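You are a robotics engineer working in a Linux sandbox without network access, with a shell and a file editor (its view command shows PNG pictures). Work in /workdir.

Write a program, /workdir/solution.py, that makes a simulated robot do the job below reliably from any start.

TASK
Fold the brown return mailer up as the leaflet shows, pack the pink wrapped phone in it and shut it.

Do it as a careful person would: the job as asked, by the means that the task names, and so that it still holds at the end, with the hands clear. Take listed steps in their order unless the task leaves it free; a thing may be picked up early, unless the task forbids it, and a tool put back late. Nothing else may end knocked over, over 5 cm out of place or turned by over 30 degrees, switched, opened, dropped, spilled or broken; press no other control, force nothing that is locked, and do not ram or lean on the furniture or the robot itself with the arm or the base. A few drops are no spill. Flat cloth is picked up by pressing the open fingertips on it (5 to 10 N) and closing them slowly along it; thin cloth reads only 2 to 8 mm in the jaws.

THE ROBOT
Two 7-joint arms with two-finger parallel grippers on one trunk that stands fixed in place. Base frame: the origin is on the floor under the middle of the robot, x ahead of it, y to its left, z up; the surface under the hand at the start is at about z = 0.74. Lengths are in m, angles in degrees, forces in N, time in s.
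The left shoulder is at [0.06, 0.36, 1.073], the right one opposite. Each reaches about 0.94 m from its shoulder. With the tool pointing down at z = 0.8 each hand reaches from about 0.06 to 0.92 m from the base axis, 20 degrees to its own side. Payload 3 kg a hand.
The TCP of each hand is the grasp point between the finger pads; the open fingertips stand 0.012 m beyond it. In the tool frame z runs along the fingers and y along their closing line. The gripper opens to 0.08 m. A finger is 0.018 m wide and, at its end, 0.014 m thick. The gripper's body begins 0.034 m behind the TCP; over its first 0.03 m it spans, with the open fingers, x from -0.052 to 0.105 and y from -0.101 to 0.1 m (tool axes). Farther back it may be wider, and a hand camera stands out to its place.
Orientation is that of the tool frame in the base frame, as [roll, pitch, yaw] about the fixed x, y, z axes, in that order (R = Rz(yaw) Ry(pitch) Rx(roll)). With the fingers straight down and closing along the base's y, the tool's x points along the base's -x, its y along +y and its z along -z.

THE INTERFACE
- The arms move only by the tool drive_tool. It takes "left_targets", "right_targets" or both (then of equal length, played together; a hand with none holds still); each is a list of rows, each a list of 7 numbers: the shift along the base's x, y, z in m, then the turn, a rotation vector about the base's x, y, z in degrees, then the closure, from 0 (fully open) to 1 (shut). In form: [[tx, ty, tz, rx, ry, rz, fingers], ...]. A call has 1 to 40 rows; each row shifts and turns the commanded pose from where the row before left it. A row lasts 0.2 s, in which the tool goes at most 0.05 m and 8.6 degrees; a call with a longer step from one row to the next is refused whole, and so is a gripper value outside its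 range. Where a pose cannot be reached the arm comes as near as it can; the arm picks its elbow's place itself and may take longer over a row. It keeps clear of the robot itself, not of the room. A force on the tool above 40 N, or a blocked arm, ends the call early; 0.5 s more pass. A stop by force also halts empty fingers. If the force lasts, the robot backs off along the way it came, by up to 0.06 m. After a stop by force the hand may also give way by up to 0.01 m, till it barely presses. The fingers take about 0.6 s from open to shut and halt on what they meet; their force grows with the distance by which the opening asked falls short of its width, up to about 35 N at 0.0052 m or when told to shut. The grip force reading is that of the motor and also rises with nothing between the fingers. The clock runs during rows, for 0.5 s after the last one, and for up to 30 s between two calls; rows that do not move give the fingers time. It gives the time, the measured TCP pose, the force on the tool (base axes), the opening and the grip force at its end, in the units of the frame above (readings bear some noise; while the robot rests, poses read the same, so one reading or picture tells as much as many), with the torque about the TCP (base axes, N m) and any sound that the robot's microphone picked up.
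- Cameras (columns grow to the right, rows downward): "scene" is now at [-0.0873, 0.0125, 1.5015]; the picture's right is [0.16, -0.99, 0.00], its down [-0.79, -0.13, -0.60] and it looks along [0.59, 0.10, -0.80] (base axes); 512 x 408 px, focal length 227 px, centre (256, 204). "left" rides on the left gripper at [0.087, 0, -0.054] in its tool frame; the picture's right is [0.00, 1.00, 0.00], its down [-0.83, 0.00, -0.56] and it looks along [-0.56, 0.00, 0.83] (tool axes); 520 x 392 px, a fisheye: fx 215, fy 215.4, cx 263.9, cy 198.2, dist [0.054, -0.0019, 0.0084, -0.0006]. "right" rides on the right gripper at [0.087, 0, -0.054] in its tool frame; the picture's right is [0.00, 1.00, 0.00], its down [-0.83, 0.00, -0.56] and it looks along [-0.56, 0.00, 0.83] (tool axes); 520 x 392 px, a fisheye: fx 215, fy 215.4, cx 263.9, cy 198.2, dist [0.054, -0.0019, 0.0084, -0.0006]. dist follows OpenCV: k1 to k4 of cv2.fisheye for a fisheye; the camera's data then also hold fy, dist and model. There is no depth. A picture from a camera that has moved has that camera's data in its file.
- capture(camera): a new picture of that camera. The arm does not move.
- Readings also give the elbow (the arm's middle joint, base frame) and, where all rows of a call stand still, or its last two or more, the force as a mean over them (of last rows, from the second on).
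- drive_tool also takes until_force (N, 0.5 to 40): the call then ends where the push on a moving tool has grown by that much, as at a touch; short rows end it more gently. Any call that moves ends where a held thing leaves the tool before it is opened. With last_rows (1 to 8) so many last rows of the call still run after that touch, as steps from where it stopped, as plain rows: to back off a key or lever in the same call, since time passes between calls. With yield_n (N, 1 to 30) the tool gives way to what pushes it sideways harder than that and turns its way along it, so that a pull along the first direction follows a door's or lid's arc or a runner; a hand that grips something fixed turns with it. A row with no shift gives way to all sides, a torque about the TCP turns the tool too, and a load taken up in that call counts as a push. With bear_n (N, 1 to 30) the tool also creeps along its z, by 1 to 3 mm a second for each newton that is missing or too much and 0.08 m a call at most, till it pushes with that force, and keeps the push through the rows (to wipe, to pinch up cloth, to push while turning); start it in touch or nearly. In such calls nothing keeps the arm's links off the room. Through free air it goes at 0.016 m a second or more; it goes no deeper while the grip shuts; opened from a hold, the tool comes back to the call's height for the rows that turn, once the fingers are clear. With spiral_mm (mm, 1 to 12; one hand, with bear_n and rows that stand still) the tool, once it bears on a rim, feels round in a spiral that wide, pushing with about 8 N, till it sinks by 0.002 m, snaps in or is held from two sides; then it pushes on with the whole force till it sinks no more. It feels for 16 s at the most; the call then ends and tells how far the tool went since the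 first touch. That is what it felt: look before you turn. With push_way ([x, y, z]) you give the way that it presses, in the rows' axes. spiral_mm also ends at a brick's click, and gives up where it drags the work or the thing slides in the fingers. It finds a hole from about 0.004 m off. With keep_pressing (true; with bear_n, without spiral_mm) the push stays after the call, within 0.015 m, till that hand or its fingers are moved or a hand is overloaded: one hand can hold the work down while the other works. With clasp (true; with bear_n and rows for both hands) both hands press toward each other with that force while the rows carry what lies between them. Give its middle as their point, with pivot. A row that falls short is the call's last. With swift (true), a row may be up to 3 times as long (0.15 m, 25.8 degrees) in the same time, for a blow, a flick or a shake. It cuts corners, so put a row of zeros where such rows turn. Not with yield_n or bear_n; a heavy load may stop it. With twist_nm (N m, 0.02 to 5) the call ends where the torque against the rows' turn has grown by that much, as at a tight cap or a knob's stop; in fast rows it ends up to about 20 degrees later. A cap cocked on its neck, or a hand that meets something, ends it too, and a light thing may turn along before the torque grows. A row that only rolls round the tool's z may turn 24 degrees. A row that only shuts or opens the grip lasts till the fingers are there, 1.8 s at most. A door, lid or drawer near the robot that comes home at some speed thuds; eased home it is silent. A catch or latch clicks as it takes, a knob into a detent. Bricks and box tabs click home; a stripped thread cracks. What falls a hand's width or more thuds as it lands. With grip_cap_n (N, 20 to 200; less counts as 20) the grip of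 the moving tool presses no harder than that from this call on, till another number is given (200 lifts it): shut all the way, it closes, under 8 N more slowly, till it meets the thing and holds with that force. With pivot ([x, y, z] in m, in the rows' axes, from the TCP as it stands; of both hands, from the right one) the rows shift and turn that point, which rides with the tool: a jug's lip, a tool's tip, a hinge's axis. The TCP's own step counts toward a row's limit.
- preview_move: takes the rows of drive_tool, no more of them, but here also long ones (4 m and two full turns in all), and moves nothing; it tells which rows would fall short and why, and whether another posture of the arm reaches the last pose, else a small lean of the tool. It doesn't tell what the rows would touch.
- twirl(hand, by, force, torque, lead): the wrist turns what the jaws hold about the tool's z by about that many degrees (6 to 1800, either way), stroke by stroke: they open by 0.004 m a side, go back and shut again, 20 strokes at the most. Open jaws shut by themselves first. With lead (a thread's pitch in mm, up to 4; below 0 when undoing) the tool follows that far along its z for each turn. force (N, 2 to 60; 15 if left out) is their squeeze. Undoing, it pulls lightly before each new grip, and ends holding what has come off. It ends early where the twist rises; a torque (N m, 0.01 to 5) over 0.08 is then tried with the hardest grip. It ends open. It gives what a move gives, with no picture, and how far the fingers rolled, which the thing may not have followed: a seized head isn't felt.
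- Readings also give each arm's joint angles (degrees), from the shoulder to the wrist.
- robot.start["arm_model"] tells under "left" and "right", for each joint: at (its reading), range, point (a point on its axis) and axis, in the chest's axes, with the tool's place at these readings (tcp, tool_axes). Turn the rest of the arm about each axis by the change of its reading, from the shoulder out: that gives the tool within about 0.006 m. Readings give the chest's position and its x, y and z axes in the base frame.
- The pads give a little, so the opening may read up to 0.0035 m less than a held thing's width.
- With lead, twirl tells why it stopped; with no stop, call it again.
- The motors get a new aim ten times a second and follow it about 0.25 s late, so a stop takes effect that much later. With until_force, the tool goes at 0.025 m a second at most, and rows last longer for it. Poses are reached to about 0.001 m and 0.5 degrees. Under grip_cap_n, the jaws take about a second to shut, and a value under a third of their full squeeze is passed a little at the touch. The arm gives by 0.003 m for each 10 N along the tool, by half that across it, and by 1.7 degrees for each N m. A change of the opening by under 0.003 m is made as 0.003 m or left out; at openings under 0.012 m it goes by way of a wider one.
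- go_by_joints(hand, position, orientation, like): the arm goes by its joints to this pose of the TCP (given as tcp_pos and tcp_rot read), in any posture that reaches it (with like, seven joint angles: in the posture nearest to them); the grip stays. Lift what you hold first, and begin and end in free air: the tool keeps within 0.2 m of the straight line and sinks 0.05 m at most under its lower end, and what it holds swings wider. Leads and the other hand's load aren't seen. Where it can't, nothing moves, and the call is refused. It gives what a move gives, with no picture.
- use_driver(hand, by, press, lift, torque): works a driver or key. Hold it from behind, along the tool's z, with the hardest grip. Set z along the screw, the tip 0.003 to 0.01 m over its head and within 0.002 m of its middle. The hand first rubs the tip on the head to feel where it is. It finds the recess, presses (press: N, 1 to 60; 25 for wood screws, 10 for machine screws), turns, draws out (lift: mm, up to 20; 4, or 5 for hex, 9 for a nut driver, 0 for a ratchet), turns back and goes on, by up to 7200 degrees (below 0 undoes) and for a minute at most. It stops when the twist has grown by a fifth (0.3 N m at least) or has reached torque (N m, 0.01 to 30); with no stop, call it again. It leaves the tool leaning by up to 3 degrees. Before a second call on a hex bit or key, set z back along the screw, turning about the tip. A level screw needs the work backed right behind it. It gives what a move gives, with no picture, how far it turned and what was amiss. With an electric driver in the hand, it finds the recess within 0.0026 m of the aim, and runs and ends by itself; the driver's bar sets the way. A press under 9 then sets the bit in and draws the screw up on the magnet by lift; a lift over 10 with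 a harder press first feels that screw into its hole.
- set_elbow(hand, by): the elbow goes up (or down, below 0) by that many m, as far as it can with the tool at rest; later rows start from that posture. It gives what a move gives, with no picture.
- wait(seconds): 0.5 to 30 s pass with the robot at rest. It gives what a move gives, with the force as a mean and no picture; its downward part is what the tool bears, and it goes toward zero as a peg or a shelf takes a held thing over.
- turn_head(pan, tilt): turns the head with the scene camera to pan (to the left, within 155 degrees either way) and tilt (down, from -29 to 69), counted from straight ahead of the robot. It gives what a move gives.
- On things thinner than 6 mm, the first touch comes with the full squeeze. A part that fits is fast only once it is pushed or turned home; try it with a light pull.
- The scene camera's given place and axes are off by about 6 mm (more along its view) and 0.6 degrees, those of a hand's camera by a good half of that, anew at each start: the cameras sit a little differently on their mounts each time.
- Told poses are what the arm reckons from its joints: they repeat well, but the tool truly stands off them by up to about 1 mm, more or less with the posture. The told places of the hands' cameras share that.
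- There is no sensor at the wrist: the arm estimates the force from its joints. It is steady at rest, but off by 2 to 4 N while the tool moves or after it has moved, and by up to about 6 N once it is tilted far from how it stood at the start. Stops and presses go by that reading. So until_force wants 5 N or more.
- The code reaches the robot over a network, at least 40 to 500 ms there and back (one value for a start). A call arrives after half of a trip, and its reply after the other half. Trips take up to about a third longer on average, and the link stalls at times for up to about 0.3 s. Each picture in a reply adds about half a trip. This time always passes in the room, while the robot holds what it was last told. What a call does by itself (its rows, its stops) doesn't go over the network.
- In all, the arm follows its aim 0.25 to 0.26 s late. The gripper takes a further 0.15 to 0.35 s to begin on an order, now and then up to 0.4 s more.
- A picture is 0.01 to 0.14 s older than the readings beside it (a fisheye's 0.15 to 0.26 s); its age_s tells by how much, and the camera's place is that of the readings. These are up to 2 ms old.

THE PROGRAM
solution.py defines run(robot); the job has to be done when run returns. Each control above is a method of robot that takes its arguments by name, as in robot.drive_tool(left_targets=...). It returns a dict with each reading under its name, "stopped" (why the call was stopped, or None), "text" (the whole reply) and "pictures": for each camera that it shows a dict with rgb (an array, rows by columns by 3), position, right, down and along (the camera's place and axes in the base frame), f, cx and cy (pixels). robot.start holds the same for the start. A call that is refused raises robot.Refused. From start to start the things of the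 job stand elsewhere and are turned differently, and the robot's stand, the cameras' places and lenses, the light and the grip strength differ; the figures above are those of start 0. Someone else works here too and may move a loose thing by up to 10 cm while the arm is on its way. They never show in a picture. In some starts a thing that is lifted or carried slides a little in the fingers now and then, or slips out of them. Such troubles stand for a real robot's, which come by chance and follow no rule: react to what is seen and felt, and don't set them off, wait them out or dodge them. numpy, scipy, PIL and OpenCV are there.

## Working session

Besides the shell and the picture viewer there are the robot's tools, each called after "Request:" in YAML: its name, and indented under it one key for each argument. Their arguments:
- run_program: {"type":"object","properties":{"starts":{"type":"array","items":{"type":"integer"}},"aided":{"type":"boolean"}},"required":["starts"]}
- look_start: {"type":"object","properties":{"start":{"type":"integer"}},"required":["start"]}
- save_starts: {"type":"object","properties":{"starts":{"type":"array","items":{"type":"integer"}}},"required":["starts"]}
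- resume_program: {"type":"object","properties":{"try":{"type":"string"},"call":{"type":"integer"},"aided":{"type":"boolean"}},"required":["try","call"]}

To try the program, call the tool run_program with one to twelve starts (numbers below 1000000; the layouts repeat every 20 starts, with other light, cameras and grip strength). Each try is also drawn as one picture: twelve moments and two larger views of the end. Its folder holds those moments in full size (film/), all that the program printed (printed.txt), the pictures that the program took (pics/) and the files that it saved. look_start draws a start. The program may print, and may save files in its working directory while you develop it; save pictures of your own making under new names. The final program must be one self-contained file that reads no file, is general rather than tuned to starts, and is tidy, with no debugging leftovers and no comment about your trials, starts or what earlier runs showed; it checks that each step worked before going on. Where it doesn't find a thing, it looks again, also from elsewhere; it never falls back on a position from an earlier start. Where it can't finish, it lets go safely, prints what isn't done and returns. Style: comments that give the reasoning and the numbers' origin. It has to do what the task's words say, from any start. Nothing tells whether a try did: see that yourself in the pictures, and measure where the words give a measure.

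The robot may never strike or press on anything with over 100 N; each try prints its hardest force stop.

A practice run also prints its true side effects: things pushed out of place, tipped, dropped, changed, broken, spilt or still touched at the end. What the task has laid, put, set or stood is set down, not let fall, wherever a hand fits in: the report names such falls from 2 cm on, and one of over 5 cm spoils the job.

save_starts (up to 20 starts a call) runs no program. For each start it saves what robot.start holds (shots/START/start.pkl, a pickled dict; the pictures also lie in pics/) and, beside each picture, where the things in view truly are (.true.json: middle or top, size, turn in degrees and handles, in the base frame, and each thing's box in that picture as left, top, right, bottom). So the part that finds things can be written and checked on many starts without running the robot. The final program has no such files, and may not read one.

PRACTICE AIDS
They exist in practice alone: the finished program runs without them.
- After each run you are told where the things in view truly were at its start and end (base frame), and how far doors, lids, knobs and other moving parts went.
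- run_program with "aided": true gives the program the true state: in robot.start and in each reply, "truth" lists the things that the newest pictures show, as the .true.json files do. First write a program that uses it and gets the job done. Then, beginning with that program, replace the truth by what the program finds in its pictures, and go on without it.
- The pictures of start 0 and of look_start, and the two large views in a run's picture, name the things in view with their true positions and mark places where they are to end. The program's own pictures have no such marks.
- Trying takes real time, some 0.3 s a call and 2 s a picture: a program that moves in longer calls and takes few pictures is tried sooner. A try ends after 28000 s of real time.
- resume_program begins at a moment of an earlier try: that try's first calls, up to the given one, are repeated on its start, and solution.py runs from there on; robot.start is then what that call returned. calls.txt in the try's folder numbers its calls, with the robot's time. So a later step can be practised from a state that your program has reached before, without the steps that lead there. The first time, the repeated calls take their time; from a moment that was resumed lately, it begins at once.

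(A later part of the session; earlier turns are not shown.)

Request:
resume_program:
  try: "088_start17"
  call: 47
  aided: true

```text
start 17: the program ran to its end; ended at 179 s after 69 calls; force stops 0; side effects: none; picture: runs/090_start17/film.png
truly, at the start (base frame, m): brown return mailer middle [0.426, 0.065, 0.741], turned -17.0 degrees; pink wrapped phone middle [0.539, -0.114, 0.751], turned 156.0 degrees; brown return mailer inside top [0.427, 0.068, 0.743], turned -17.0 degrees; red front shell middle [0.564, -0.318, 0.751], turned -90.0 degrees; white keypad middle [0.424, -0.318, 0.756], turned -90.0 degrees; brown return mailer right front ear middle [0.512, -0.038, 0.741], turned to -0.0 degrees (shut 90.0, open 0.0); green keypad board middle [0.564, -0.403, 0.754], turned -90.0 degrees; small display middle [0.424, -0.403, 0.755], turned -90.0 degrees; large parts board middle [0.507, -0.403, 0.746], turned -90.0 degrees; brown return mailer front wall middle [0.405, -0.006, 0.741], turned to 0.0 degrees (shut 90.0, open 0.0); brown return mailer tuck flap middle [0.49, 0.27, 0.741], turned to -0.0 degrees (shut 90.0, open 0.0); brown return mailer right inner wall middle [0.586, 0.016, 0.741], turned to 0.0 degrees (shut 90.0, open 0.0); brown return mailer right wall top middle [0.562, 0.023, 0.741], turned to 0.0 degrees (shut 90.0, open 0.0); brown return mailer lid middle [0.469, 0.205, 0.741], turned to -0.0 degrees (shut 90.0, open 0.0); brown return mailer right outer wall middle [0.537, 0.03, 0.741], turned to -0.0 degrees (shut 90.0, open 0.0); brown return mailer left lid wing middle [0.376, 0.235, 0.741], turned to 0.0 degrees (shut 90.0, open 0.0)
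truly, at the end (base frame, m): brown return mailer middle [0.459, 0.136, 0.741], turned 1.0 degrees; pink wrapped phone middle [0.633, -0.179, 0.751], turned -150.0 degrees; brown return mailer inside top [0.459, 0.14, 0.743], turned 1.0 degrees; brown return mailer tuck flap middle [0.457, 0.351, 0.753], turned to 0.2 degrees (shut 90.0, open 0.0); brown return mailer lid middle [0.458, 0.283, 0.748], turned to -0.0 degrees (shut 90.0, open 0.0); brown return mailer front wall middle [0.46, 0.063, 0.742], turned to 1.1 degrees (shut 90.0, open 0.0); brown return mailer right lid wing middle [0.555, 0.285, 0.748], turned to 0.2 degrees (shut 90.0, open 0.0); brown return mailer left lid wing middle [0.36, 0.283, 0.748], turned to 0.1 degrees (shut 90.0, open 0.0); brown return mailer back wall middle [0.459, 0.21, 0.743], turned to 4.1 degrees (shut 90.0, open 0.0); brown return mailer left front ear middle [0.348, 0.062, 0.742], turned to -0.1 degrees (shut 90.0, open 0.0); brown return mailer right front ear middle [0.572, 0.065, 0.742], turned to -0.0 degrees (shut 90.0, open 0.0); brown return mailer right back ear middle [0.57, 0.21, 0.743], turned to 0.1 degrees (shut 90.0, open 0.0); brown return mailer left outer wall middle [0.343, 0.135, 0.742], turned to 0.7 degrees (shut 90.0, open 0.0); brown return mailer left back ear middle [0.347, 0.208, 0.743], turned to 0.1 degrees (shut 90.0, open 0.0); brown return mailer right outer wall middle [0.575, 0.138, 0.742], turned to 0.7 degrees (shut 90.0, open 0.0); brown return mailer left wall top middle [0.317, 0.135, 0.742], turned to -0.1 degrees (shut 90.0, open 0.0)
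truly, parts that move: brown return mailer right front ear turns from 90 (shut) to 0 (open) degrees: -0 at the start, -0 to 0.1 on the way, -0 at the end; brown return mailer front wall turns from 90 (shut) to 0 (open) degrees: 0 at the start, 0 to 5.2 on the way, 1.1 at the end; brown return mailer tuck flap turns from 90 (shut) to 0 (open) degrees: -0 at the start, -0 to 0.2 on the way, 0.2 at the end; brown return mailer right inner wall turns from 90 (shut) to 0 (open) degrees: 0 at the start, 0 to 0 on the way, -0 at the end; brown return mailer right wall top turns from 90 (shut) to 0 (open) degrees: 0 at the start, -0.1 to 0 on the way, -0.1 at the end; brown return mailer lid turns from 90 (shut) to 0 (open) degrees: -0 at the start, -0.2 to 0.4 on the way, -0 at the end; brown return mailer right outer wall turns from 90 (shut) to 0 (open) degrees: -0 at the start, -0 to 1.4 on the way, 0.7 at the end; brown return mailer left lid wing turns from 90 (shut) to 0 (open) degrees: 0 at the start, 0 to 0.1 on the way, 0.1 at the end
  look n5 t69 460,111,0 err -0.7,0.1,0.1 s0.91 
    q -7,-15,10,153,21,43,-103 | 13,4,27,134,13,35,-60
2 slide the blank to a free spot
3 raise the front wall
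Trying again to raise the front wall: a pose is out of reach
  look n21 t96 460,113,0 err -0.3,0.4,0.3 s0.91 fwall=0/1 bwall=2/3 Rfear=1/0 Lfear=3/0
    q -6,-15,9,153,22,43,-104 | 14,4,26,134,12,35,-60
Trying again to raise the front wall: a pose is out of reach
  look n37 t123 460,121,0 err -1.0,0.4,0.4 s0.91 fwall=0/1 bwall=3/4 Rfear=1/0 Lfear=2/0
    q -6,-15,9,153,21,43,-103 | 14,4,26,134,12,35,-59
Trying again to raise the front wall: a pose is out of reach
  look n53 t151 459,130,0 err -1.1,0.6,0.4 s0.90 fwall=0/1 bwall=4/4 Rfear=1/0 Lfear=2/0
    q -6,-15,8,154,21,43,-104 | 14,5,27,133,12,35,-59
Trying again to raise the front wall: a pose is out of reach
  look n69 t178 459,137,1 err -0.4,0.9,-0.2 s0.90 fwall=0/1 bwall=3/4 Rfear=1/0 Lfear=2/0
    q -8,-15,9,154,21,43,-106 | 14,6,28,132,11,35,-57
NOT DONE raise the front wall it does not work after several tries
t 178.2 q -8,-15,9,154,21,43,-106 | 14,6,28,132,11,35,-57
```

```bash
cd /workdir; python3 tmp/lg.py 090 0 13 -q; echo; python3 tmp/lg.py 072 0 12 -q 2>&1 | tail -3; python3 - <<'E'
import json
for i,l in enumerate(open('/workdir/runs/072_start17/log.jsonl')):
    e=json.loads(l)
    if i<14: print(e['t'],[round(1000*x) for x in e['left_tcp_pos']],[round(x) for x in e['left_joint angles']],[round(1000*x) for x in e['right_tcp_pos']],[round(x) for x in e['right_joint angles']])
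E
```

```text
0 star 66 l:-2,203,220 F-0,0,-0 w80 q43,-20,-42,154,-2,40,-86 r:-2,-118,219 F0,-0,-0 w80 q13,4,27,134,13,35,-60  | 461,111,0 taken
1 driv 67 r:-1,-117,219 F1,-0,-0 w80 q13,4,27,134,13,35,-60  | 461,111,0
2 go_b 69 l:-1,203,219 F-0,-1,-3 w80 q-7,-15,10,153,21,43,-103 r:-1,-117,219 F0,0,-0 w80 q13,4,27,134,13,35,-60  | 461,111,0
6 driv 74 l:21,78,90 F-1,-2,2 w64 q4,13,17,146,52,22,-118 r:24,-79,94 F0,-1,-1 w46 q27,26,15,123,-7,28,46  | 461,111,0
10 driv 78 l:22,79,18 F-7,-2,23 w64 q1,27,21,140,62,13,-131 r:24,-79,15 F1,-1,1 w46 q30,37,11,120,-10,21,48  | 461,111,0
11 driv 81 l:21,77,18 F-5,1,23 w64 q1,27,21,140,62,13,-130 r:24,-66,66 F0,-8,-0 w47 q30,31,13,120,-8,27,48  bwall=18 fwall=5 | 462,114,0 right hand out of reach, approached as far as the arm can: row 14 (row 14: the arm would meet the other arm; short by 0.01 m and 0.0 degrees)
12 driv 83 l:24,78,18 F1,-1,4 w78 q1,27,21,140,61,13,-130 r:26,-62,66 F1,-0,-1 w46 q30,32,13,120,-8,27,48  bwall=3 fwall=1 | 460,113,0
13 driv 86 l:22,97,212 F-1,-2,-0 w78 q1,-8,14,148,38,39,-104 r:26,-62,66 F2,-0,-2 w46 q30,32,13,120,-8,27,48  | 460,113,0

    if 'now' in t and abs(t['now']-shown.get(k,0))>1.5 and e['n']>=a: ch.append('%s=%d'%(k,round(t['now']))); shown[k]=t['now']
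                                                           ~^^^^^
KeyError: 'n'
296.5 [444, 310, 890] [51, -9, -50, 158, 31, 31, -116] [464, -60, 890] [24, 10, 13, 137, -4, 34, 40]
303.1 [461, 328, 763] [46, 30, -44, 144, 82, 49, -159] [431, 63, 776] [18, 36, 27, 132, 2, -1, -54]
304.7 [461, 328, 763] [46, 30, -44, 144, 82, 49, -159] [457, 64, 819] [-1, 41, 43, 118, 8, 37, -58]
306.2 [462, 304, 763] [48, 30, -42, 144, 84, 47, -157] [458, 63, 818] [-1, 41, 42, 118, 8, 37, -58]
308.2 [462, 303, 763] [48, 30, -42, 144, 84, 47, -157] [432, 63, 776] [18, 36, 27, 133, 0, -1, -52]
309.4 [461, 294, 783] [48, 26, -44, 145, 82, 51, -157] [432, 63, 776] [17, 36, 27, 132, 0, -1, -52]
310.8 [462, 273, 807] [50, 21, -45, 146, 79, 50, -153] [431, 64, 776] [17, 36, 28, 132, 0, -1, -53]
312.0 [462, 255, 820] [52, 17, -44, 147, 78, 48, -150] [431, 64, 776] [17, 36, 28, 132, 0, -1, -53]
313.6 [462, 320, 798] [45, 24, -47, 145, 77, 54, -157] [432, 63, 776] [17, 36, 28, 132, 0, -1, -53]
316.8 [484, 340, 775] [57, 33, -51, 142, 76, 40, -58] [431, 64, 776] [17, 37, 28, 132, 0, -1, -53]
318.3 [483, 308, 800] [66, 28, -55, 144, 71, 37, -50] [431, 63, 776] [17, 36, 28, 132, 0, -1, -53]
319.7 [483, 280, 826] [79, 26, -62, 146, 59, 33, -33] [431, 63, 776] [17, 36, 28, 132, 0, -1, -53]
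321.1 [483, 242, 838] [90, 29, -67, 145, 52, 34, -21] [431, 63, 776] [17, 36, 28, 132, 0, -1, -53]
322.4 [483, 222, 834] [90, 30, -65, 144, 53, 34, -19] [431, 63, 776] [17, 37, 28, 132, 0, -1, -53]
```

```bash
cd /workdir; ls; wc -l src/*.py; cat src/00_head.py src/10_arms.py
```

```text
__pycache__
dev
mk.sh
pics
rs.sh
runs
shots
solution.py
src
start0
tmp
   58 src/00_head.py
  200 src/10_arms.py
  160 src/20_card.py
  301 src/30_sight.py
  196 src/40_poses.py
  195 src/50_table.py
  199 src/60_watch.py
  444 src/70_job.py
    9 src/90_run.py
 1762 total
"""Fold the return mailer as its leaflet shows, pack the phone in it and shut it.

Order of work: slide the flat blank to a free spot, raise the front and back walls, turn the
blank to face the robot, fold the four ears in, roll both side walls over into their slots, lay
the phone in, crease the lid's wings and tuck flap, and shut the lid.

Lengths are in mm, angles in degrees, forces in N. Most poses are given in the box frame: its
origin lies on the table under the middle of the base panel, x runs along the long side, y toward
the lid, z up. Side +1 is the end at +x, side -1 the other.
"""
from itertools import zip_longest
from typing import NamedTuple

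import cv2
import numpy as np
from scipy import ndimage
from scipy.spatial.transform import Rotation

LEFT, RIGHT = "left", "right"
HANDS = (LEFT, RIGHT)
OUTWARD = {LEFT: 1, RIGHT: -1}  # the sign of the base's y on each hand's own side
X, Y, Z = np.eye(3)


class Snag(Exception):
    """A step did not go as it should."""


class OutOfReach(Snag):
    """An arm came only near a pose."""


def sin(degrees):
    return np.sin(np.radians(degrees))


def cos(degrees):
    return np.cos(np.radians(degrees))


def wrap(degrees):
    return (degrees + 180) % 360 - 180


def vec(x, y, z=0.0):
    return np.array([x, y, z], float)


def spin(axis, degrees):
    """The matrix of a turn about a unit axis."""
    return Rotation.from_rotvec(np.asarray(axis, float) * degrees, degrees=True).as_matrix()


def steps(first, last, most):
    """Even values from just after first up to last, no more than most apart."""
    return np.linspace(first, last, max(1, int(np.ceil(abs(last - first) / most))) + 1)[1:]


# ---------------------------------------------------------------------------------------------
# The arms
# ---------------------------------------------------------------------------------------------

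TIP = 12.4  # the fingertips stand this far beyond the TCP
HALF_FINGER = 9.0  # half of a finger's width, along the tool's x
FINGER = 14.0  # a finger's thickness, along the closing line
PAD_GIVE = 0.3  # by how much fingertips and card yield to a light touch
OPEN = 80.0
FAST = 45.0  # mm a row; the robot allows 50
TURN = 8.0  # degrees a row; the robot allows 8.6
SHOULDERS = {hand: vec(60, 360 * OUTWARD[hand], 333) for hand in HANDS}  # z over the table
ARM_ROLL = 30  # of the third joint: elbows and wrists then lie outward, and the hands can work close


class Pose(NamedTuple):
    """Where a hand is to be, how wide its jaws are (None: as before) and how fast it goes there."""

    p: np.ndarray
    R: np.ndarray
    w: float = None
    speed: float = FAST

    def moved(self, shift):
        return self._replace(p=self.p + shift)

    def at_least(self, height):
        return self.moved(Z * max(height - self.p[2], 0))

    def backed(self, distance):
        """Drawn back along the fingers."""
        return self.moved(-distance * self.R[:, 2])

    def turned(self, turn, about=(0, 0, 0)):
        return self._replace(p=about + turn @ (self.p - about), R=turn @ self.R)

    def jaws(self, width):
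        return self._replace(w=width)

    def slow(self, speed):
        return self._replace(speed=speed)


class Leg(NamedTuple):
    step: np.ndarray
    count: int
    end: Pose


def leaning(toward, degrees, camera):
    """A hand whose wrist leans that far toward a level direction, its camera on the given side."""
    z = -Z * cos(degrees) - np.asarray(toward) * sin(degrees)
    x = camera - z * (camera @ z)
    x = x / np.linalg.norm(x)
    return np.column_stack([x, np.cross(z, x), z])


def upright(camera):
    return leaning(X, 0, camera)


def touching(point, R, width, corner=0.0):
    """The pose whose fingertips are at point; corner picks their edge along the tool's x."""
    return Pose(point - R @ (corner, 0, TIP), R, width)


def descent(pose, height=22):
    """Down to a pose on the table or the card: the last 7 mm slowly, as the arm lags its aim."""
    return [pose.moved(Z * height).slow(25), pose.moved(Z * 7).slow(8), pose.slow(2)]


class Arms:
    """Moves the hands through poses that are given in the current frame."""

    def __init__(self, robot):
        self.robot = robot
        self.reply = robot.start
        self.clicks = 0
        self.table = {hand: 740.0 for hand in HANDS}  # as each arm reckons it; set by touch
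        self.set_frame(0, 0, 0)
        self.aim = {}
        for hand in HANDS:
            self.aim[hand] = self.reading(hand)

    def set_frame(self, x, y, yaw):
        self.origin, self.axes = vec(x, y), spin(Z, yaw)

    def to_base(self, hand, pose):
        return pose.turned(self.axes).moved(self.origin + Z * self.table[hand])

    def to_frame(self, hand, pose):
        return pose.moved(-self.origin - Z * self.table[hand]).turned(self.axes.T)

    def reading(self, hand):
        R = Rotation.from_euler("xyz", self.reply[hand + "_tcp_rot"], degrees=True).as_matrix()
        return Pose(np.multiply(self.reply[hand + "_tcp_pos"], 1000), R, self.width(hand))

    def aimed(self, hand):
        return self.to_frame(hand, self.aim[hand]).slow(FAST)

    def actual(self, hand):
        return self.to_frame(hand, self.reading(hand))

    def width(self, hand):
        return 1000 * self.reply[hand + "_gripper_width"]

    def force(self, hand):
        return self.axes.T @ self.reply[hand + "_ft_force"]

    def miss(self, hand):
        """How far the hand is from its aim; a degree counts as 2 mm."""
        reading, aim = self.reading(hand), self.aim[hand]
        return max(np.linalg.norm(reading.p - aim.p), 2 * np.degrees(Rotation.from_matrix(reading.R @ aim.R.T).magnitude()))

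    def resync(self, hand):
        """Rows are relative to the robot's own aim, which a stop sets back to where the hand is."""
        self.aim[hand] = self.reading(hand).jaws(self.aim[hand].w)

    def legs(self, hand, way):
        """For each pose of a way: the step to it as a row would give it, and the rows that it takes."""
        legs, last = [], self.aim[hand]
        for pose in way:
            pose = self.to_base(hand, pose.jaws(last.w) if pose.w is None else pose)
            shift = pose.p - last.p
            turn = Rotation.from_matrix(pose.R @ last.R.T).as_rotvec(degrees=True)
            count = max(np.linalg.norm(shift) / pose.speed, np.linalg.norm(turn) / TURN)
            legs.append(Leg(np.r_[shift / 1000, turn], max(1, int(np.ceil(count - 1e-6))), pose))
            last = pose
        return legs

    def move(self, ways, still=0):
        """Play a list of poses for each hand named, pose for pose in step; then stand still."""
        legs = {hand: self.legs(hand, way) for hand, way in ways.items()}
        counts = [max(leg.count for leg in pair if leg) for pair in zip_longest(*legs.values())]
        rows = {}
        for hand, own in legs.items():
            rows[hand] = [[*(leg.step / count).tolist(), float(np.clip(1 - leg.end.w / OPEN, 0, 1))]
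                          for leg, count in zip(own, counts) for _ in range(count)]
            rows[hand] += [[0.0] * 6 + rows[hand][-1][6:]] * (sum(counts) + still - len(rows[hand]))
        ends = {hand: own[-1].end for hand, own in legs.items()}
        for first in range(0, sum(counts) + still, 40):
            self.take(self.robot.drive_tool(
                **{hand + "_targets": own[first:first + 40] for hand, own in rows.items()}))
            if self.reply["stopped"] or "out of reach" in self.reply["text"]:
                return self.cut_short(ways, ends, still)
        self.aim.update(ends)

    def cut_short(self, ways, ends, still):
        for hand in ways:
            self.aim[hand] = self.reading(hand).jaws(ends[hand].w)
        why = self.reply["stopped"]
        if not why:
            raise OutOfReach("a pose is out of reach")
        # Card that gives way between closing jaws is reported as lost, though nothing was held.
        if "left the tool" not in why or max(np.linalg.norm(ends[hand].p - self.aim[hand].p) for hand in ways) > 15:
            raise Snag(why)
        self.move({hand: [way[-1].slow(5)] for hand, way in ways.items()}, still)

    def reach(self, ways):
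        """A move that ends in free air, where the hands have to arrive within 2.5 mm."""
        for _ in range(3):
            try:
                self.move(ways, still=2)
            except OutOfReach:
                ways = {hand: way[-2:] for hand, way in ways.items()}
                continue
            ways = {hand: way[-1:] for hand, way in ways.items() if self.miss(hand) > 2.5}
            if not ways:
                return
            for hand in ways:
                self.resync(hand)
        raise Snag("a hand cannot reach its place")

    def take(self, reply):
        self.reply = reply
        self.clicks += "click" in reply["text"]

    def go(self, hand, way, still=0):
        self.move({hand: way}, still)

    def grip(self, hand, width):
        """Two more rows pass, since the jaws begin up to 0.4 s late."""
        self.go(hand, [self.aimed(hand).jaws(width)], still=2)

    def wait(self, seconds):
        self.take(self.robot.wait(seconds=seconds))

    def unwind(self, hand):
        """The upper arm's roll drifts as the hand goes about; set it back, with the hand at rest."""
        if abs(self.reply[hand + "_joint angles"][2] - ARM_ROLL) < 15:
            return
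        ahead, aside, _ = self.aim[hand].p - SHOULDERS[hand]
        inward = -OUTWARD[hand] * np.degrees(np.arctan2(aside, ahead))
        like = [inward - ARM_ROLL, -10, ARM_ROLL, 145, 0, 40, inward - 90]
        self.take(self.robot.go_by_joints(
            hand=hand, position=self.reply[hand + "_tcp_pos"],
            orientation=self.reply[hand + "_tcp_rot"], like=[float(angle) for angle in like]))
        self.resync(hand)
```

```bash
cd /workdir; cat src/70_job.py src/90_run.py
```

```text
# ---------------------------------------------------------------------------------------------
# The job
# ---------------------------------------------------------------------------------------------

# Card springs back: a crease bent to 124 degrees keeps 62, one held at 148 for 15 s keeps 87.
WALL_PRESS = 148
WALL_HOLD_TIME = 15
WING_HOLD_TIME = 17
PACKED = vec(10, 0, 2 * HALF_CARD)  # off the middle, away from the hand that steadies the box


def ears_of(side):
    return [named("front ear", side), named("back ear", side)]


def strips_of(side):
    return [named(part, side) for part in ("outer", "top", "inner")]


class Job(Watch):
    def __init__(self, robot):
        super().__init__(robot)
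        self.undone = "find the mailer and the phone"
        self.spots = []  # (needs, origin) of the stretches of work still to come
        self.latched = set()
        self.phone_in_hand = False

    def run(self):
        self.until("find the mailer and the phone", lambda: self.spots, self.plan, look=False)
        self.until("slide the blank to a free spot", self.in_place, self.slide, tries=7)
        self.until("raise the front wall", lambda: self.box["front"] > 78, self.raise_front)
        self.until("raise the back wall", lambda: self.box["back"] > 78, self.raise_back)
        self.spots.pop(0)
        self.until("turn the box to face the robot", self.in_place, self.turn)
        for side in SIDES:
            self.until("fold the ears in", lambda: min(self.box[ear] for ear in ears_of(side)) > 72,
                       lambda: self.fold_ears(side))
        for side in SIDES:
            self.until("roll the side walls over", lambda: self.side_done(side), lambda: self.fold_side(side))
        self.until("pack the phone", self.packed, self.pack)
        self.spots.pop(0)
        for side in SIDES:
            self.until("fold the lid's wings", lambda: self.box[named("wing", side)] > 88,
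                       lambda: self.fold_wing(side))
        self.until("shut the lid", self.shut, self.close)

    def until(self, what, done, step, tries=4, look=True):
        """Do a step and look at the result, till it is as it should be."""
        self.undone = what
        for _ in range(tries):
            if done():
                return
            try:
                step()
            except (Snag, self.robot.Refused) as snag:
                print(f"Trying again to {what}: {snag}")
                self.let_go()
            if look:
                self.look()
        if not done():
            raise Snag("it does not work after several tries")

    def let_go(self):
        """Loosen the jaws, draw the fingers straight back and rise, from whatever they were at."""
        arms = self.arms
        for hand in HANDS:
            for _ in range(2):
                try:
                    arms.resync(hand)
                    if arms.aimed(hand).p[2] < TRAVEL - 5:
                        arms.grip(hand, min(arms.width(hand) + 14, OPEN))
                        back = arms.aimed(hand).backed(55).slow(12)
                        arms.go(hand, [back, back.at_least(TRAVEL).slow(25)])
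                    break
                except Snag:
                    continue

    # Getting things into place

    def plan(self):
        self.survey()
        # Where the arms have room on all sides and reach best.
        liked = (wall_needs(), vec(440, 110)), (side_needs(), vec(440, 110)), (lid_needs(), vec(410, 50))
        self.spots = [(needs, self.table.best_spot(needs, place)) for needs, place in liked]

    def goal(self):
        needs, origin = self.spots[0]
        return dict(x=origin[0], y=origin[1], yaw=needs.yaw)

    def in_place(self):
        return apart(self.box, self.goal()) < 15

    def clear_phone(self, way=()):
        """Put the phone aside if it lies where card or fingers will go. Tells whether it did."""
        swept = [BLANK @ spin(Z, yaw).T + vec(x, y) for x, y, yaw in way]
        for needs, origin in self.spots:
            points = needs.points()
            swept.append(points[points[:, 2] < PHONE_HEIGHT + 15] + origin)
        swept = np.vstack(swept)
        if self.table.distance_from(swept)[self.table.index(self.phone.outline())].min() > 20:
            return False
        place = plan_parking(self.table, self.phone, swept)
        self.pick_phone()
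        self.arms.set_frame(0, 0, 0)
        self.lay_phone([], on_phone(place, spin(Z, place.yaw) @ X, 0))
        self.phone = place
        self.believe(self.box)
        return True

    def pick_phone(self):
        arms = self.arms
        arms.set_frame(0, 0, 0)
        try:
            for _ in range(4):
                # Of the two ways round, the one with the camera toward the robot or its right.
                along = spin(Z, self.phone.yaw) @ X
                grasp = on_phone(self.phone, along * np.sign(along @ (spin(Z, 235) @ X)))
                self.fly({RIGHT: grasp.moved(Z * 75)})
                seen = find_phone(self.capture([RIGHT]), self.box["z"])
                if seen is None:
                    self.phone = self.seek_phone()
                    continue
                moved = np.linalg.norm(seen.middle - self.phone.middle) + abs(wrap(2 * (seen.yaw - self.phone.yaw))) / 2
                self.phone = seen
                if moved < 10:
                    break
            else:
                raise Snag("the phone does not stay where it was seen")
            along = spin(Z, self.phone.yaw) @ X
            grasp = on_phone(self.phone, along * np.sign(along @ grasp.R[:, 0]))
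            arms.go(RIGHT, [grasp.moved(Z * 25).slow(25), grasp.slow(10)])
            arms.grip(RIGHT, 0)
            self.check_phone_held()
            # Over the trays, and no higher, in case it slips.
            arms.go(RIGHT, [grasp.jaws(0).moved(Z * 32).slow(10)])
        finally:
            self.believe(self.box)

    def check_phone_held(self):
        if abs(self.arms.width(RIGHT) - PHONE_WIDTH) > 8:
            raise Snag("the phone is not in the jaws")

    def lay_phone(self, way, place):
        arms = self.arms
        arms.go(RIGHT, [pose.slow(20) for pose in way] + [place.moved(Z * 32).slow(20)])
        self.check_phone_held()
        arms.go(RIGHT, [place.moved(Z * 8).slow(10), place.slow(3)])
        arms.grip(RIGHT, PHONE_WIDTH + 7)
        arms.go(RIGHT, [arms.aimed(RIGHT).moved(Z * 50).slow(10)])

    def slide(self):
        """Cage the flat blank between both hands' fingertips and slide it."""
        cage, stretch, way = plan_slide(self.table, self.box, self.spots[0][1])
        if self.clear_phone(way):
            return
        yaw = self.box["yaw"]
        # Pressed 1.4 mm into its edges, the blank clings and lifts a little with the fingers.
        wide, tight, raised, loose = (caging(cage, yaw, *at) for at in ((8, 1), (-1.2, 1), (-1.4, 7), (8, 5)))
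        self.approach({hand: wide[hand].moved(Z * 70) for hand in HANDS})
        self.arms.move({hand: descent(wide[hand]) for hand in HANDS})
        self.arms.move({hand: [tight[hand].slow(3), raised[hand].slow(3)] for hand in HANDS})
        self.carry(raised, stretch, 8, 2)
        self.arms.move({hand: [loose[hand], loose[hand].moved(Z * 40)] for hand in HANDS})

    def turn(self):
        """Lead the box by the top of its upright lid."""
        if self.clear_phone():
            return
        top = on_panel(self.box, "tuck", 0, TUCK_DEPTH)
        pinch = Pose(top - 8 * Z, upright(-X), 50)
        self.rest([RIGHT])
        self.approach({LEFT: pinch.moved(Z * 45)})
        self.arms.go(LEFT, [pinch.slow(15)])
        self.arms.grip(LEFT, 0)
        self.lead(LEFT, 15)
        self.arms.grip(LEFT, 50)
        self.arms.go(LEFT, [self.arms.aimed(LEFT).moved(Z * 45)])

    def lead(self, hand, lift):
        """Slide the box to its spot with the hand that holds it, that end lifted off the table."""
        held = self.arms.aimed(hand)
        self.arms.go(hand, [held.moved(Z * lift).slow(5)])
        self.carry({hand: held.moved(Z * lift)}, [list(self.goal().values())], 10, 6)
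        self.arms.go(hand, [held.slow(4)])

    # The front and back walls

    def raise_front(self):
        if apart(self.box, self.goal()) > 35:
            return self.slide()
        if self.clear_phone():
            return
        arms, begun = self.arms, self.box["front"]
        hold = holding(22, 16, Y, 20, 64).moved(-Z)
        pin, edge, start = holding(22, 82, Y, 22, 64), prising(0, -6), max(20, begun - 12)
        self.approach({LEFT: pin.moved(Z * 80), RIGHT: edge.moved(Z * 80)})
        self.expect({"front": 87, "back": 8, **{named("front ear", side): -10 for side in SIDES}})
        if begun < 15:
            # No finger gets under flat card. So the front edge is prised up, about the back crease,
            # till that crease keeps a bend that leaves the edge in the air.
            arms.move({LEFT: pinning(pin), RIGHT: descent(edge)})
            arms.go(RIGHT, [prising(0, 0).slow(3), prising(0, 4.3).slow(1.5)]
                    + [prising(angle, 4.3) for angle in (0, 1, 3, *range(6, 43, 4))]
                    + [prising(*at) for at in ((37, 2), (31, 0), (25, -2), (20, -12))])
            ramp = on_front(20)
            arms.go(RIGHT, [ramp.moved(vec(0, -25, 25)), ramp.moved(-25 * Y), ramp.slow(8)])
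            arms.go(LEFT, [pin.moved(Z * 13).slow(5), pin.moved(Z * 40)] + pinning(hold, 20))
        else:
            arms.go(RIGHT, [on_front(start).moved(vec(0, -25, 60)), on_front(start).moved(-25 * Y)])
            arms.go(LEFT, pinning(hold, 60))
            arms.go(RIGHT, [on_front(start).slow(8)])
        arms.go(RIGHT, [on_front(angle) for angle in steps(start, 140, 6)])
        arms.go(LEFT, [hold.moved(Z * 13).slow(5), hold.moved(vec(0, 60, 60))])
        self.press_wall(RIGHT, FRONT_CREASE, -Y, WALL_PRESS)
        arms.go(RIGHT, [on_front(angle) for angle in range(144, 69, -6)] + [on_front(70).moved(vec(0, -20, 40))])

    def press_wall(self, hand, crease, outward, angle):
        """Press a wall down to that angle, by the fingertips' measured height, and let it set."""
        arms = self.arms
        pose = beside(outer_face(crease, outward, Z, angle, 34), outward, 16, 70)
        depth = 0
        for _ in range(8):
            arms.go(hand, [pose.moved(-Z * depth).slow(2)], still=1)
            short = arms.actual(hand).p[2] - pose.p[2]
            if short < 0.7 or arms.force(hand)[2] > 28:
                break
            depth += min(3, short + 1)
        arms.go(hand, [pose.moved(-1.5 * Z).slow(4)])
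        arms.wait(WALL_HOLD_TIME)

    def raise_back(self):
        arms, start = self.arms, max(5, self.box["back"] - 3 if self.box["back"] < 30 else self.box["back"] - 10)
        behind = on_back(start).moved(25 * Y)
        self.approach({LEFT: behind.moved(Z * 60), RIGHT: BACK_HOLD.moved(Z * 90)})
        self.expect({"back": 87, "front": self.box["front"], "lid": 0, "tuck": 0,
                     **{named(part, side): 0 for part in ("back ear", "wing") for side in SIDES}})
        arms.move({LEFT: [behind.slow(20)], RIGHT: pinning(BACK_HOLD)})
        arms.go(LEFT, [on_back(start).slow(8)] + [on_back(angle) for angle in steps(start, 125, 5)])
        # The fingers slide down to the wall itself, lest the lid's crease give way instead.
        down = zip((128, 131, 134, 136, 137, 138), (96, 84, 72, 60, 48, 36))
        arms.move({LEFT: [on_back(*at) for at in down],
                   RIGHT: [BACK_HOLD.moved(Z * 13).slow(5), BACK_HOLD.moved(vec(-40, 0, 60))]})
        self.press_wall(LEFT, BACK_CREASE, Y, WALL_PRESS + 2)
        up = zip(range(148, 81, -6), (36, 38, 42, 48, 56, 66, 78, 92, 108, 126, 146, 165))
        arms.go(LEFT, [on_back(*at) for at in up] + [on_back(80).moved(vec(0, 20, 30))])

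    # The ears and the side walls

    def fold_ears(self, side):
        if apart(self.box, self.goal()) > 35:
            return self.turn()
        if self.clear_phone():
            return
        arms, worker, holder = self.arms, hand_at(side), hand_at(-side)
        walls = {-1: self.box["front"], 1: self.box["back"]}
        ears = dict(zip(walls, (self.box[ear] for ear in ears_of(side))))
        hold, aside = ear_hold(side), past_ear(side, -1, 60, 0).moved(Z * 100)
        self.approach({worker: aside, holder: hold.moved(Z * 100)})
        self.expect({**dict.fromkeys(ears_of(side), 85), "front": 80, "back": 80})
        arms.go(holder, pinning(hold, 60))
        # Shut fingers sweep an ear round and in, till it keeps about 60 degrees.
        round_and_in = ((33, 10), (28, 28), (17, 43), (0, 46), (-11, 46), (20, 46))
        flat = [wall for wall in walls if ears[wall] < 45]
        if flat:
            clear = at_ear(side, -1, 58, 0, 85).moved(vec(side * 20, -20, 90))
            arms.go(worker, [clear])
            for wall in flat:
                behind = min(0, 46 * sin(ears[wall])) - 16
                arms.go(worker, [at_ear(side, wall, 58, behind, walls[wall]), at_ear(side, wall, 33, behind, walls[wall])]
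                        + [at_ear(side, wall, *at, walls[wall]).slow(10) for at in round_and_in]
                        + [at_ear(side, wall, 58, 46, walls[wall])])
            arms.go(worker, [clear, aside])
        # One finger then presses it back almost onto its wall, so that it keeps a right angle.
        arms.go(worker, [past_ear(side, -1, 34, 20).moved(Z * 40)])
        for wall in walls:
            arms.go(worker, [past_ear(side, wall, 34, 20)]
                    + [past_ear(side, wall, *at).slow(10) for at in ((0, 24), (-18, 25), (-28, 16), (-31, 8))], still=2)
            arms.go(worker, [past_ear(side, wall, *at).slow(12) for at in ((-22, 22), (0, 26), (34, 24))])
        arms.move({worker: [past_ear(side, 1, 64, 44).moved(Z * 100)],
                   holder: [hold.moved(Z * 13).slow(5), hold.moved(Z * 70), hold.moved(vec(-60 * side, -30, 130))]})

    def side_done(self, side):
        return side in self.latched and self.box[named("outer", side)] > 80

    def fold_side(self, side):
        if apart(self.box, self.goal()) > 35:
            return self.turn()
        if self.clear_phone():
            return
        arms, worker, holder = self.arms, hand_at(side), hand_at(-side)
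        outward, begun = side * X, self.box[named("outer", side)]
        pinch, ramp = on_front_wall(-42 * side, 22, 25, 48), under_side(side, 16)
        self.approach({holder: pinch.moved(vec(-30 * side, -10, 110)), worker: ramp.moved(40 * outward + 100 * Z)})
        self.expect({**dict.fromkeys(strips_of(side), 90), "front": 88, "back": 88, "lid": 0})
        self.latched.discard(side)
        arms.go(holder, [pinch.moved(Z * 35), pinch.slow(12)])
        arms.grip(holder, 0)
        pinch = pinch.jaws(0)
        if begun < 15:
            # Tipped back by its front wall, the box lifts the side flap off the table; a sloping
            # finger goes under the flap, and the box is set down again.
            arms.go(worker, [ramp.moved(25 * outward + 25 * Z), ramp.moved(25 * outward).slow(8)])
            tipped = [pinch.turned(spin(X, -angle), vec(0, HALF_WIDTH + 1)) for angle in (0, 3, 8, 14, 20, 26)]
            arms.go(holder, tipped)
            arms.go(worker, [ramp.slow(8)])
            arms.go(holder, tipped[::-1] + [pinch.moved(-1.5 * Z)])
            arms.go(worker, [under_side(side, angle) for angle in (19, *range(24, 66, 5), 58, 50, 42, 34)]
                    + [under_side(side, 34).moved(30 * outward + 10 * Z)])
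        if not self.latched:
            self.straighten_back(side)
        self.roll_over(side)
        arms.grip(holder, 40)
        arms.go(holder, [arms.aimed(holder).backed(45).slow(15)])

    def straighten_back(self, side):
        """The ears have pushed the back wall out; a push on the lid brings it upright again."""
        hand = hand_at(side)

        def behind_lid(y, z):
            return touching(vec(60 * side, y + HALF_FINGER + HALF_CARD, z), upright(-Y), 0)

        self.arms.go(hand, [self.arms.aimed(hand).at_least(TRAVEL), behind_lid(135, 205), behind_lid(135, 162),
                            behind_lid(38, 162).slow(15)], still=1)
        self.arms.go(hand, [behind_lid(75, 162), behind_lid(75, 205), behind_lid(0, 205).moved(side * 140 * X)])

    def roll_over(self, side):
        arms, hand, clicks = self.arms, hand_at(side), self.arms.clicks
        first = raising_side(side, 26)
        arms.go(hand, [first.moved(vec(30 * side, 0, 40)), first.moved(side * 15 * X)])
        arms.go(hand, [raising_side(side, angle) for angle in (26, *steps(26, 90, 6))]
                + [rolling_side(side, angle) for angle in range(10, 91, 10)])
        # Astride the wall, the inner finger takes the inner strip down and draws it to the wall.
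        arms.go(hand, [astride_side(side, 59, 38, 44).slow(5), astride_side(side, 61, 26, 36).slow(5)])
        for x, height in ((66, 18), (70.5, 13.5), (75, 10.5), (79, 8.5)):
            arms.go(hand, [astride_side(side, x, height, 95.5 - x).slow(4)], still=1)
        # The tab takes its slot only within a millimetre, so the jaws narrow by halves of one.
        for width in np.arange(11.5, 8.4, -0.5):
            if arms.clicks > clicks:
                break
            arms.go(hand, [astride_side(side, 90.2 - 8, 12, 16)], still=1)
            arms.go(hand, [astride_side(side, 90.2 - width / 2, height, width) for height in (12, 12, 12, 10, 8)], still=1)
        arms.grip(hand, 26)
        arms.go(hand, [arms.aimed(hand).moved(Z * 58).slow(10)])
        # A press of about 14 N on the ridge seats the tab.
        ridge = touching(vec(95 * side, -8, RIDGE + HALF_CARD), upright(-Y), 0)
        arms.go(hand, [ridge.moved(Z * 14)], still=3)
        arms.go(hand, [ridge.moved(Z * 2).slow(6), ridge.moved(-6 * Z).slow(2)], still=1)
        arms.go(hand, [ridge.moved(Z * 22), ridge.moved(vec(80 * side, 0, 80))])
        if arms.clicks > clicks:
            self.latched.add(side)

    # The phone and the lid

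    def packed(self):
        offset = self.arms.axes.T @ (self.phone.middle - self.arms.origin)
        return abs(offset[0]) < 30 and abs(offset[1]) < 28

    def pack(self):
        arms = self.arms
        pinch = on_front_wall(-56, 32, 28, 44)
        self.approach({LEFT: pinch.moved(Z * 70)})
        arms.go(LEFT, [pinch.moved(Z * 35), pinch.slow(12)])
        arms.grip(LEFT, 0)
        self.pick_phone()
        # The hand is wider than the box: it comes in over the front wall and pushes the lid back.
        self.expect({"lid": -30})
        place = on_phone(Phone(PACKED, 0), X, 0)
        round_the_box = [place.moved(vec(230, arms.aimed(RIGHT).p[1], 29)), place.moved(vec(230, -105, 29))]
        over_the_wall = [place.moved(vec(5, y, z)) for y, z in ((-105, 29), (-105, 47), (0, 47))]
        self.lay_phone(round_the_box[arms.aimed(RIGHT).p[1] < 0:] + over_the_wall, place)
        arms.go(RIGHT, [place.jaws(None).moved(at).slow(15) for at in (vec(0, -60, 70), vec(120, -80, 120))])
        self.spots[0] = self.spots[-1]
        self.lead(LEFT, 3)
        arms.grip(LEFT, 36)
        arms.go(LEFT, [arms.aimed(LEFT).backed(45).slow(15), arms.aimed(LEFT).moved(vec(-100, -10, 110))])

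    def fold_wing(self, side):
        """One hand holds the lid upright; the other folds the wing round and pinches it flat."""
        arms, worker, holder = self.arms, hand_at(side), hand_at(-side)
        lid = self.box["back"] + self.box["lid"] - 89
        with_tuck = side == SIDES[-1] and self.box["tuck"] < 45
        behind = folding_wing(side, -20, 24)
        self.approach({holder: on_lid_top(side, lid, 60, 60), worker: behind.moved(vec(110 * side, -30, 40))})
        self.expect({named("wing", side): 100, "lid": -10, **({"tuck": 60} if with_tuck else {})})
        arms.go(holder, [on_lid_top(side, lid, 60).slow(12)])
        arms.grip(holder, 0)
        arms.go(holder, [on_lid_top(side, angle, 0, -0.5) for angle in steps(lid, 0, 4)])
        # The finger's back pushes farther and farther out, so that the other finger clears the lid.
        round_to = [folding_wing(side, angle, np.interp(angle, (30, 50, 60, 90), (24, 27, 29, 40)))
                    for angle in range(-10, 91, 10)]
        arms.go(worker, [behind.moved(side * 40 * X), behind] + round_to
                + [folding_wing(side, angle, 26) for angle in range(100, 141, 10)] + [folding_wing(side, 145, 28, 30)]
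                + [at_wing(side, vec(side * x, -out), width) for x, out, width in ((52, 15, 24), (50, 12, 16))])
        arms.go(worker, [at_wing(side, vec(side * 50, -4.5), 6).jaws(0)], still=3)
        pinched = arms.reply["t"]
        arms.grip(holder, 40)
        arms.go(holder, [on_lid_top(side, 0, 50, 50)])
        if with_tuck:
            self.fold_tuck(side)
        arms.wait(np.clip(WING_HOLD_TIME - (arms.reply["t"] - pinched), 0.5, 30))
        off = [at_wing(side, vec(side * x, -out), 40) for x, out in ((70, 26), (100, 26), (150, 26))]
        arms.go(worker, [at_wing(side, vec(side * 52, -22), 36).slow(6), off[0].slow(10), off[1].slow(10),
                         off[2].moved(Z * 28)])

    def fold_tuck(self, side):
        """While the other hand's pinch on the wing holds the lid."""
        hand, behind = hand_at(-side), folding_tuck(side, -18, 33)
        round_to = [folding_tuck(side, angle, np.interp(angle, (40, 60, 90), (32, 35, 45))) for angle in range(-10, 91, 10)]
        self.arms.go(hand, [behind.moved(Z * 25), behind] + round_to
                     + [folding_tuck(side, angle, 31) for angle in range(100, 126, 5)], still=2)
        free = folding_tuck(side, 90.5, 31)
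        self.arms.go(hand, [folding_tuck(side, angle, 31) for angle in (115, 105, 95)]
                     + [free.moved(Z * 25), free.moved(Z * 70)])

    def shut(self):
        return self.box["back"] + self.box["lid"] > 174

    def close(self):
        arms, pusher, hook = self.arms, LEFT, RIGHT
        lid, tuck = self.box["back"] + self.box["lid"] - 89, self.box["tuck"]
        over = drawing_lid(lid, tuck, 10)
        self.rest([hook])
        self.approach({pusher: over.moved(Z * 50)})
        self.expect({"lid": 91, "tuck": 90, **{named("wing", side): 92 for side in SIDES}})
        arms.go(pusher, [over.slow(10)] + [drawing_lid(angle, tuck).slow(8) for angle in (lid, *steps(lid, 60, 5))])
        # The other hand takes the lid over; the pusher will slide the box 5 mm back against it.
        grip = hooking(hook, 30).moved(5 * Y)
        arms.go(hook, [grip.moved(vec(160, 50, 160)), grip.moved(vec(60, 50, 70)), grip.moved(vec(0, 30, 40)),
                       grip.moved(vec(0, 4, 6)), grip.slow(3)])
        shifted = arms.origin + arms.axes @ (5 * Y)
        self.believe(dict(self.box, x=shifted[0], y=shifted[1]))
        arms.move({pusher: [arms.aimed(pusher).moved(vec(0, -12, 8)), on_tuck(30, 45, 32)],
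                   hook: [hooking(hook, 30).moved(-1.5 * Z).slow(2)]})
        arms.go(pusher, [on_tuck(30, angle) for angle in (55, 65, 75, 85, 95, 102, 108, 112)])
        # The tuck flap, held bent past a right angle, goes in behind the front wall.
        for opening, y, z in ((26, -39, 61), (22, -41, 58), (18, -44, 57), (15, -46.5, 57)):
            arms.move({hook: [hooking(hook, opening).moved(-2 * Z).slow(2)], pusher: [before_tuck(vec(0, y, z)).slow(2)]})
        arms.go(pusher, [before_tuck(vec(0, -60, 60)).slow(5), before_tuck(vec(0, -120, 100))])
        home = hooking(hook, 0, 12, 72)
        arms.go(hook, [hooking(hook, *at).moved(-2.5 * Z).slow(3) for at in ((10, 28, 62), (5, 20, 66), (0, 12, 72))]
                + [home.moved(-4 * Z).slow(2)], still=2)
        arms.go(hook, [home.moved(vec(0, 3, 10)).slow(3), home.moved(vec(0, 3, 60))])


def run(robot):
    job = Job(robot)
    try:
        job.run()
    except (Snag, robot.Refused) as snag:
        job.let_go()
        print(f"Not done: could not {job.undone} ({snag}), nor do the steps after it.")
        return
    print("The mailer is folded, with the phone in it, and shut.")
```

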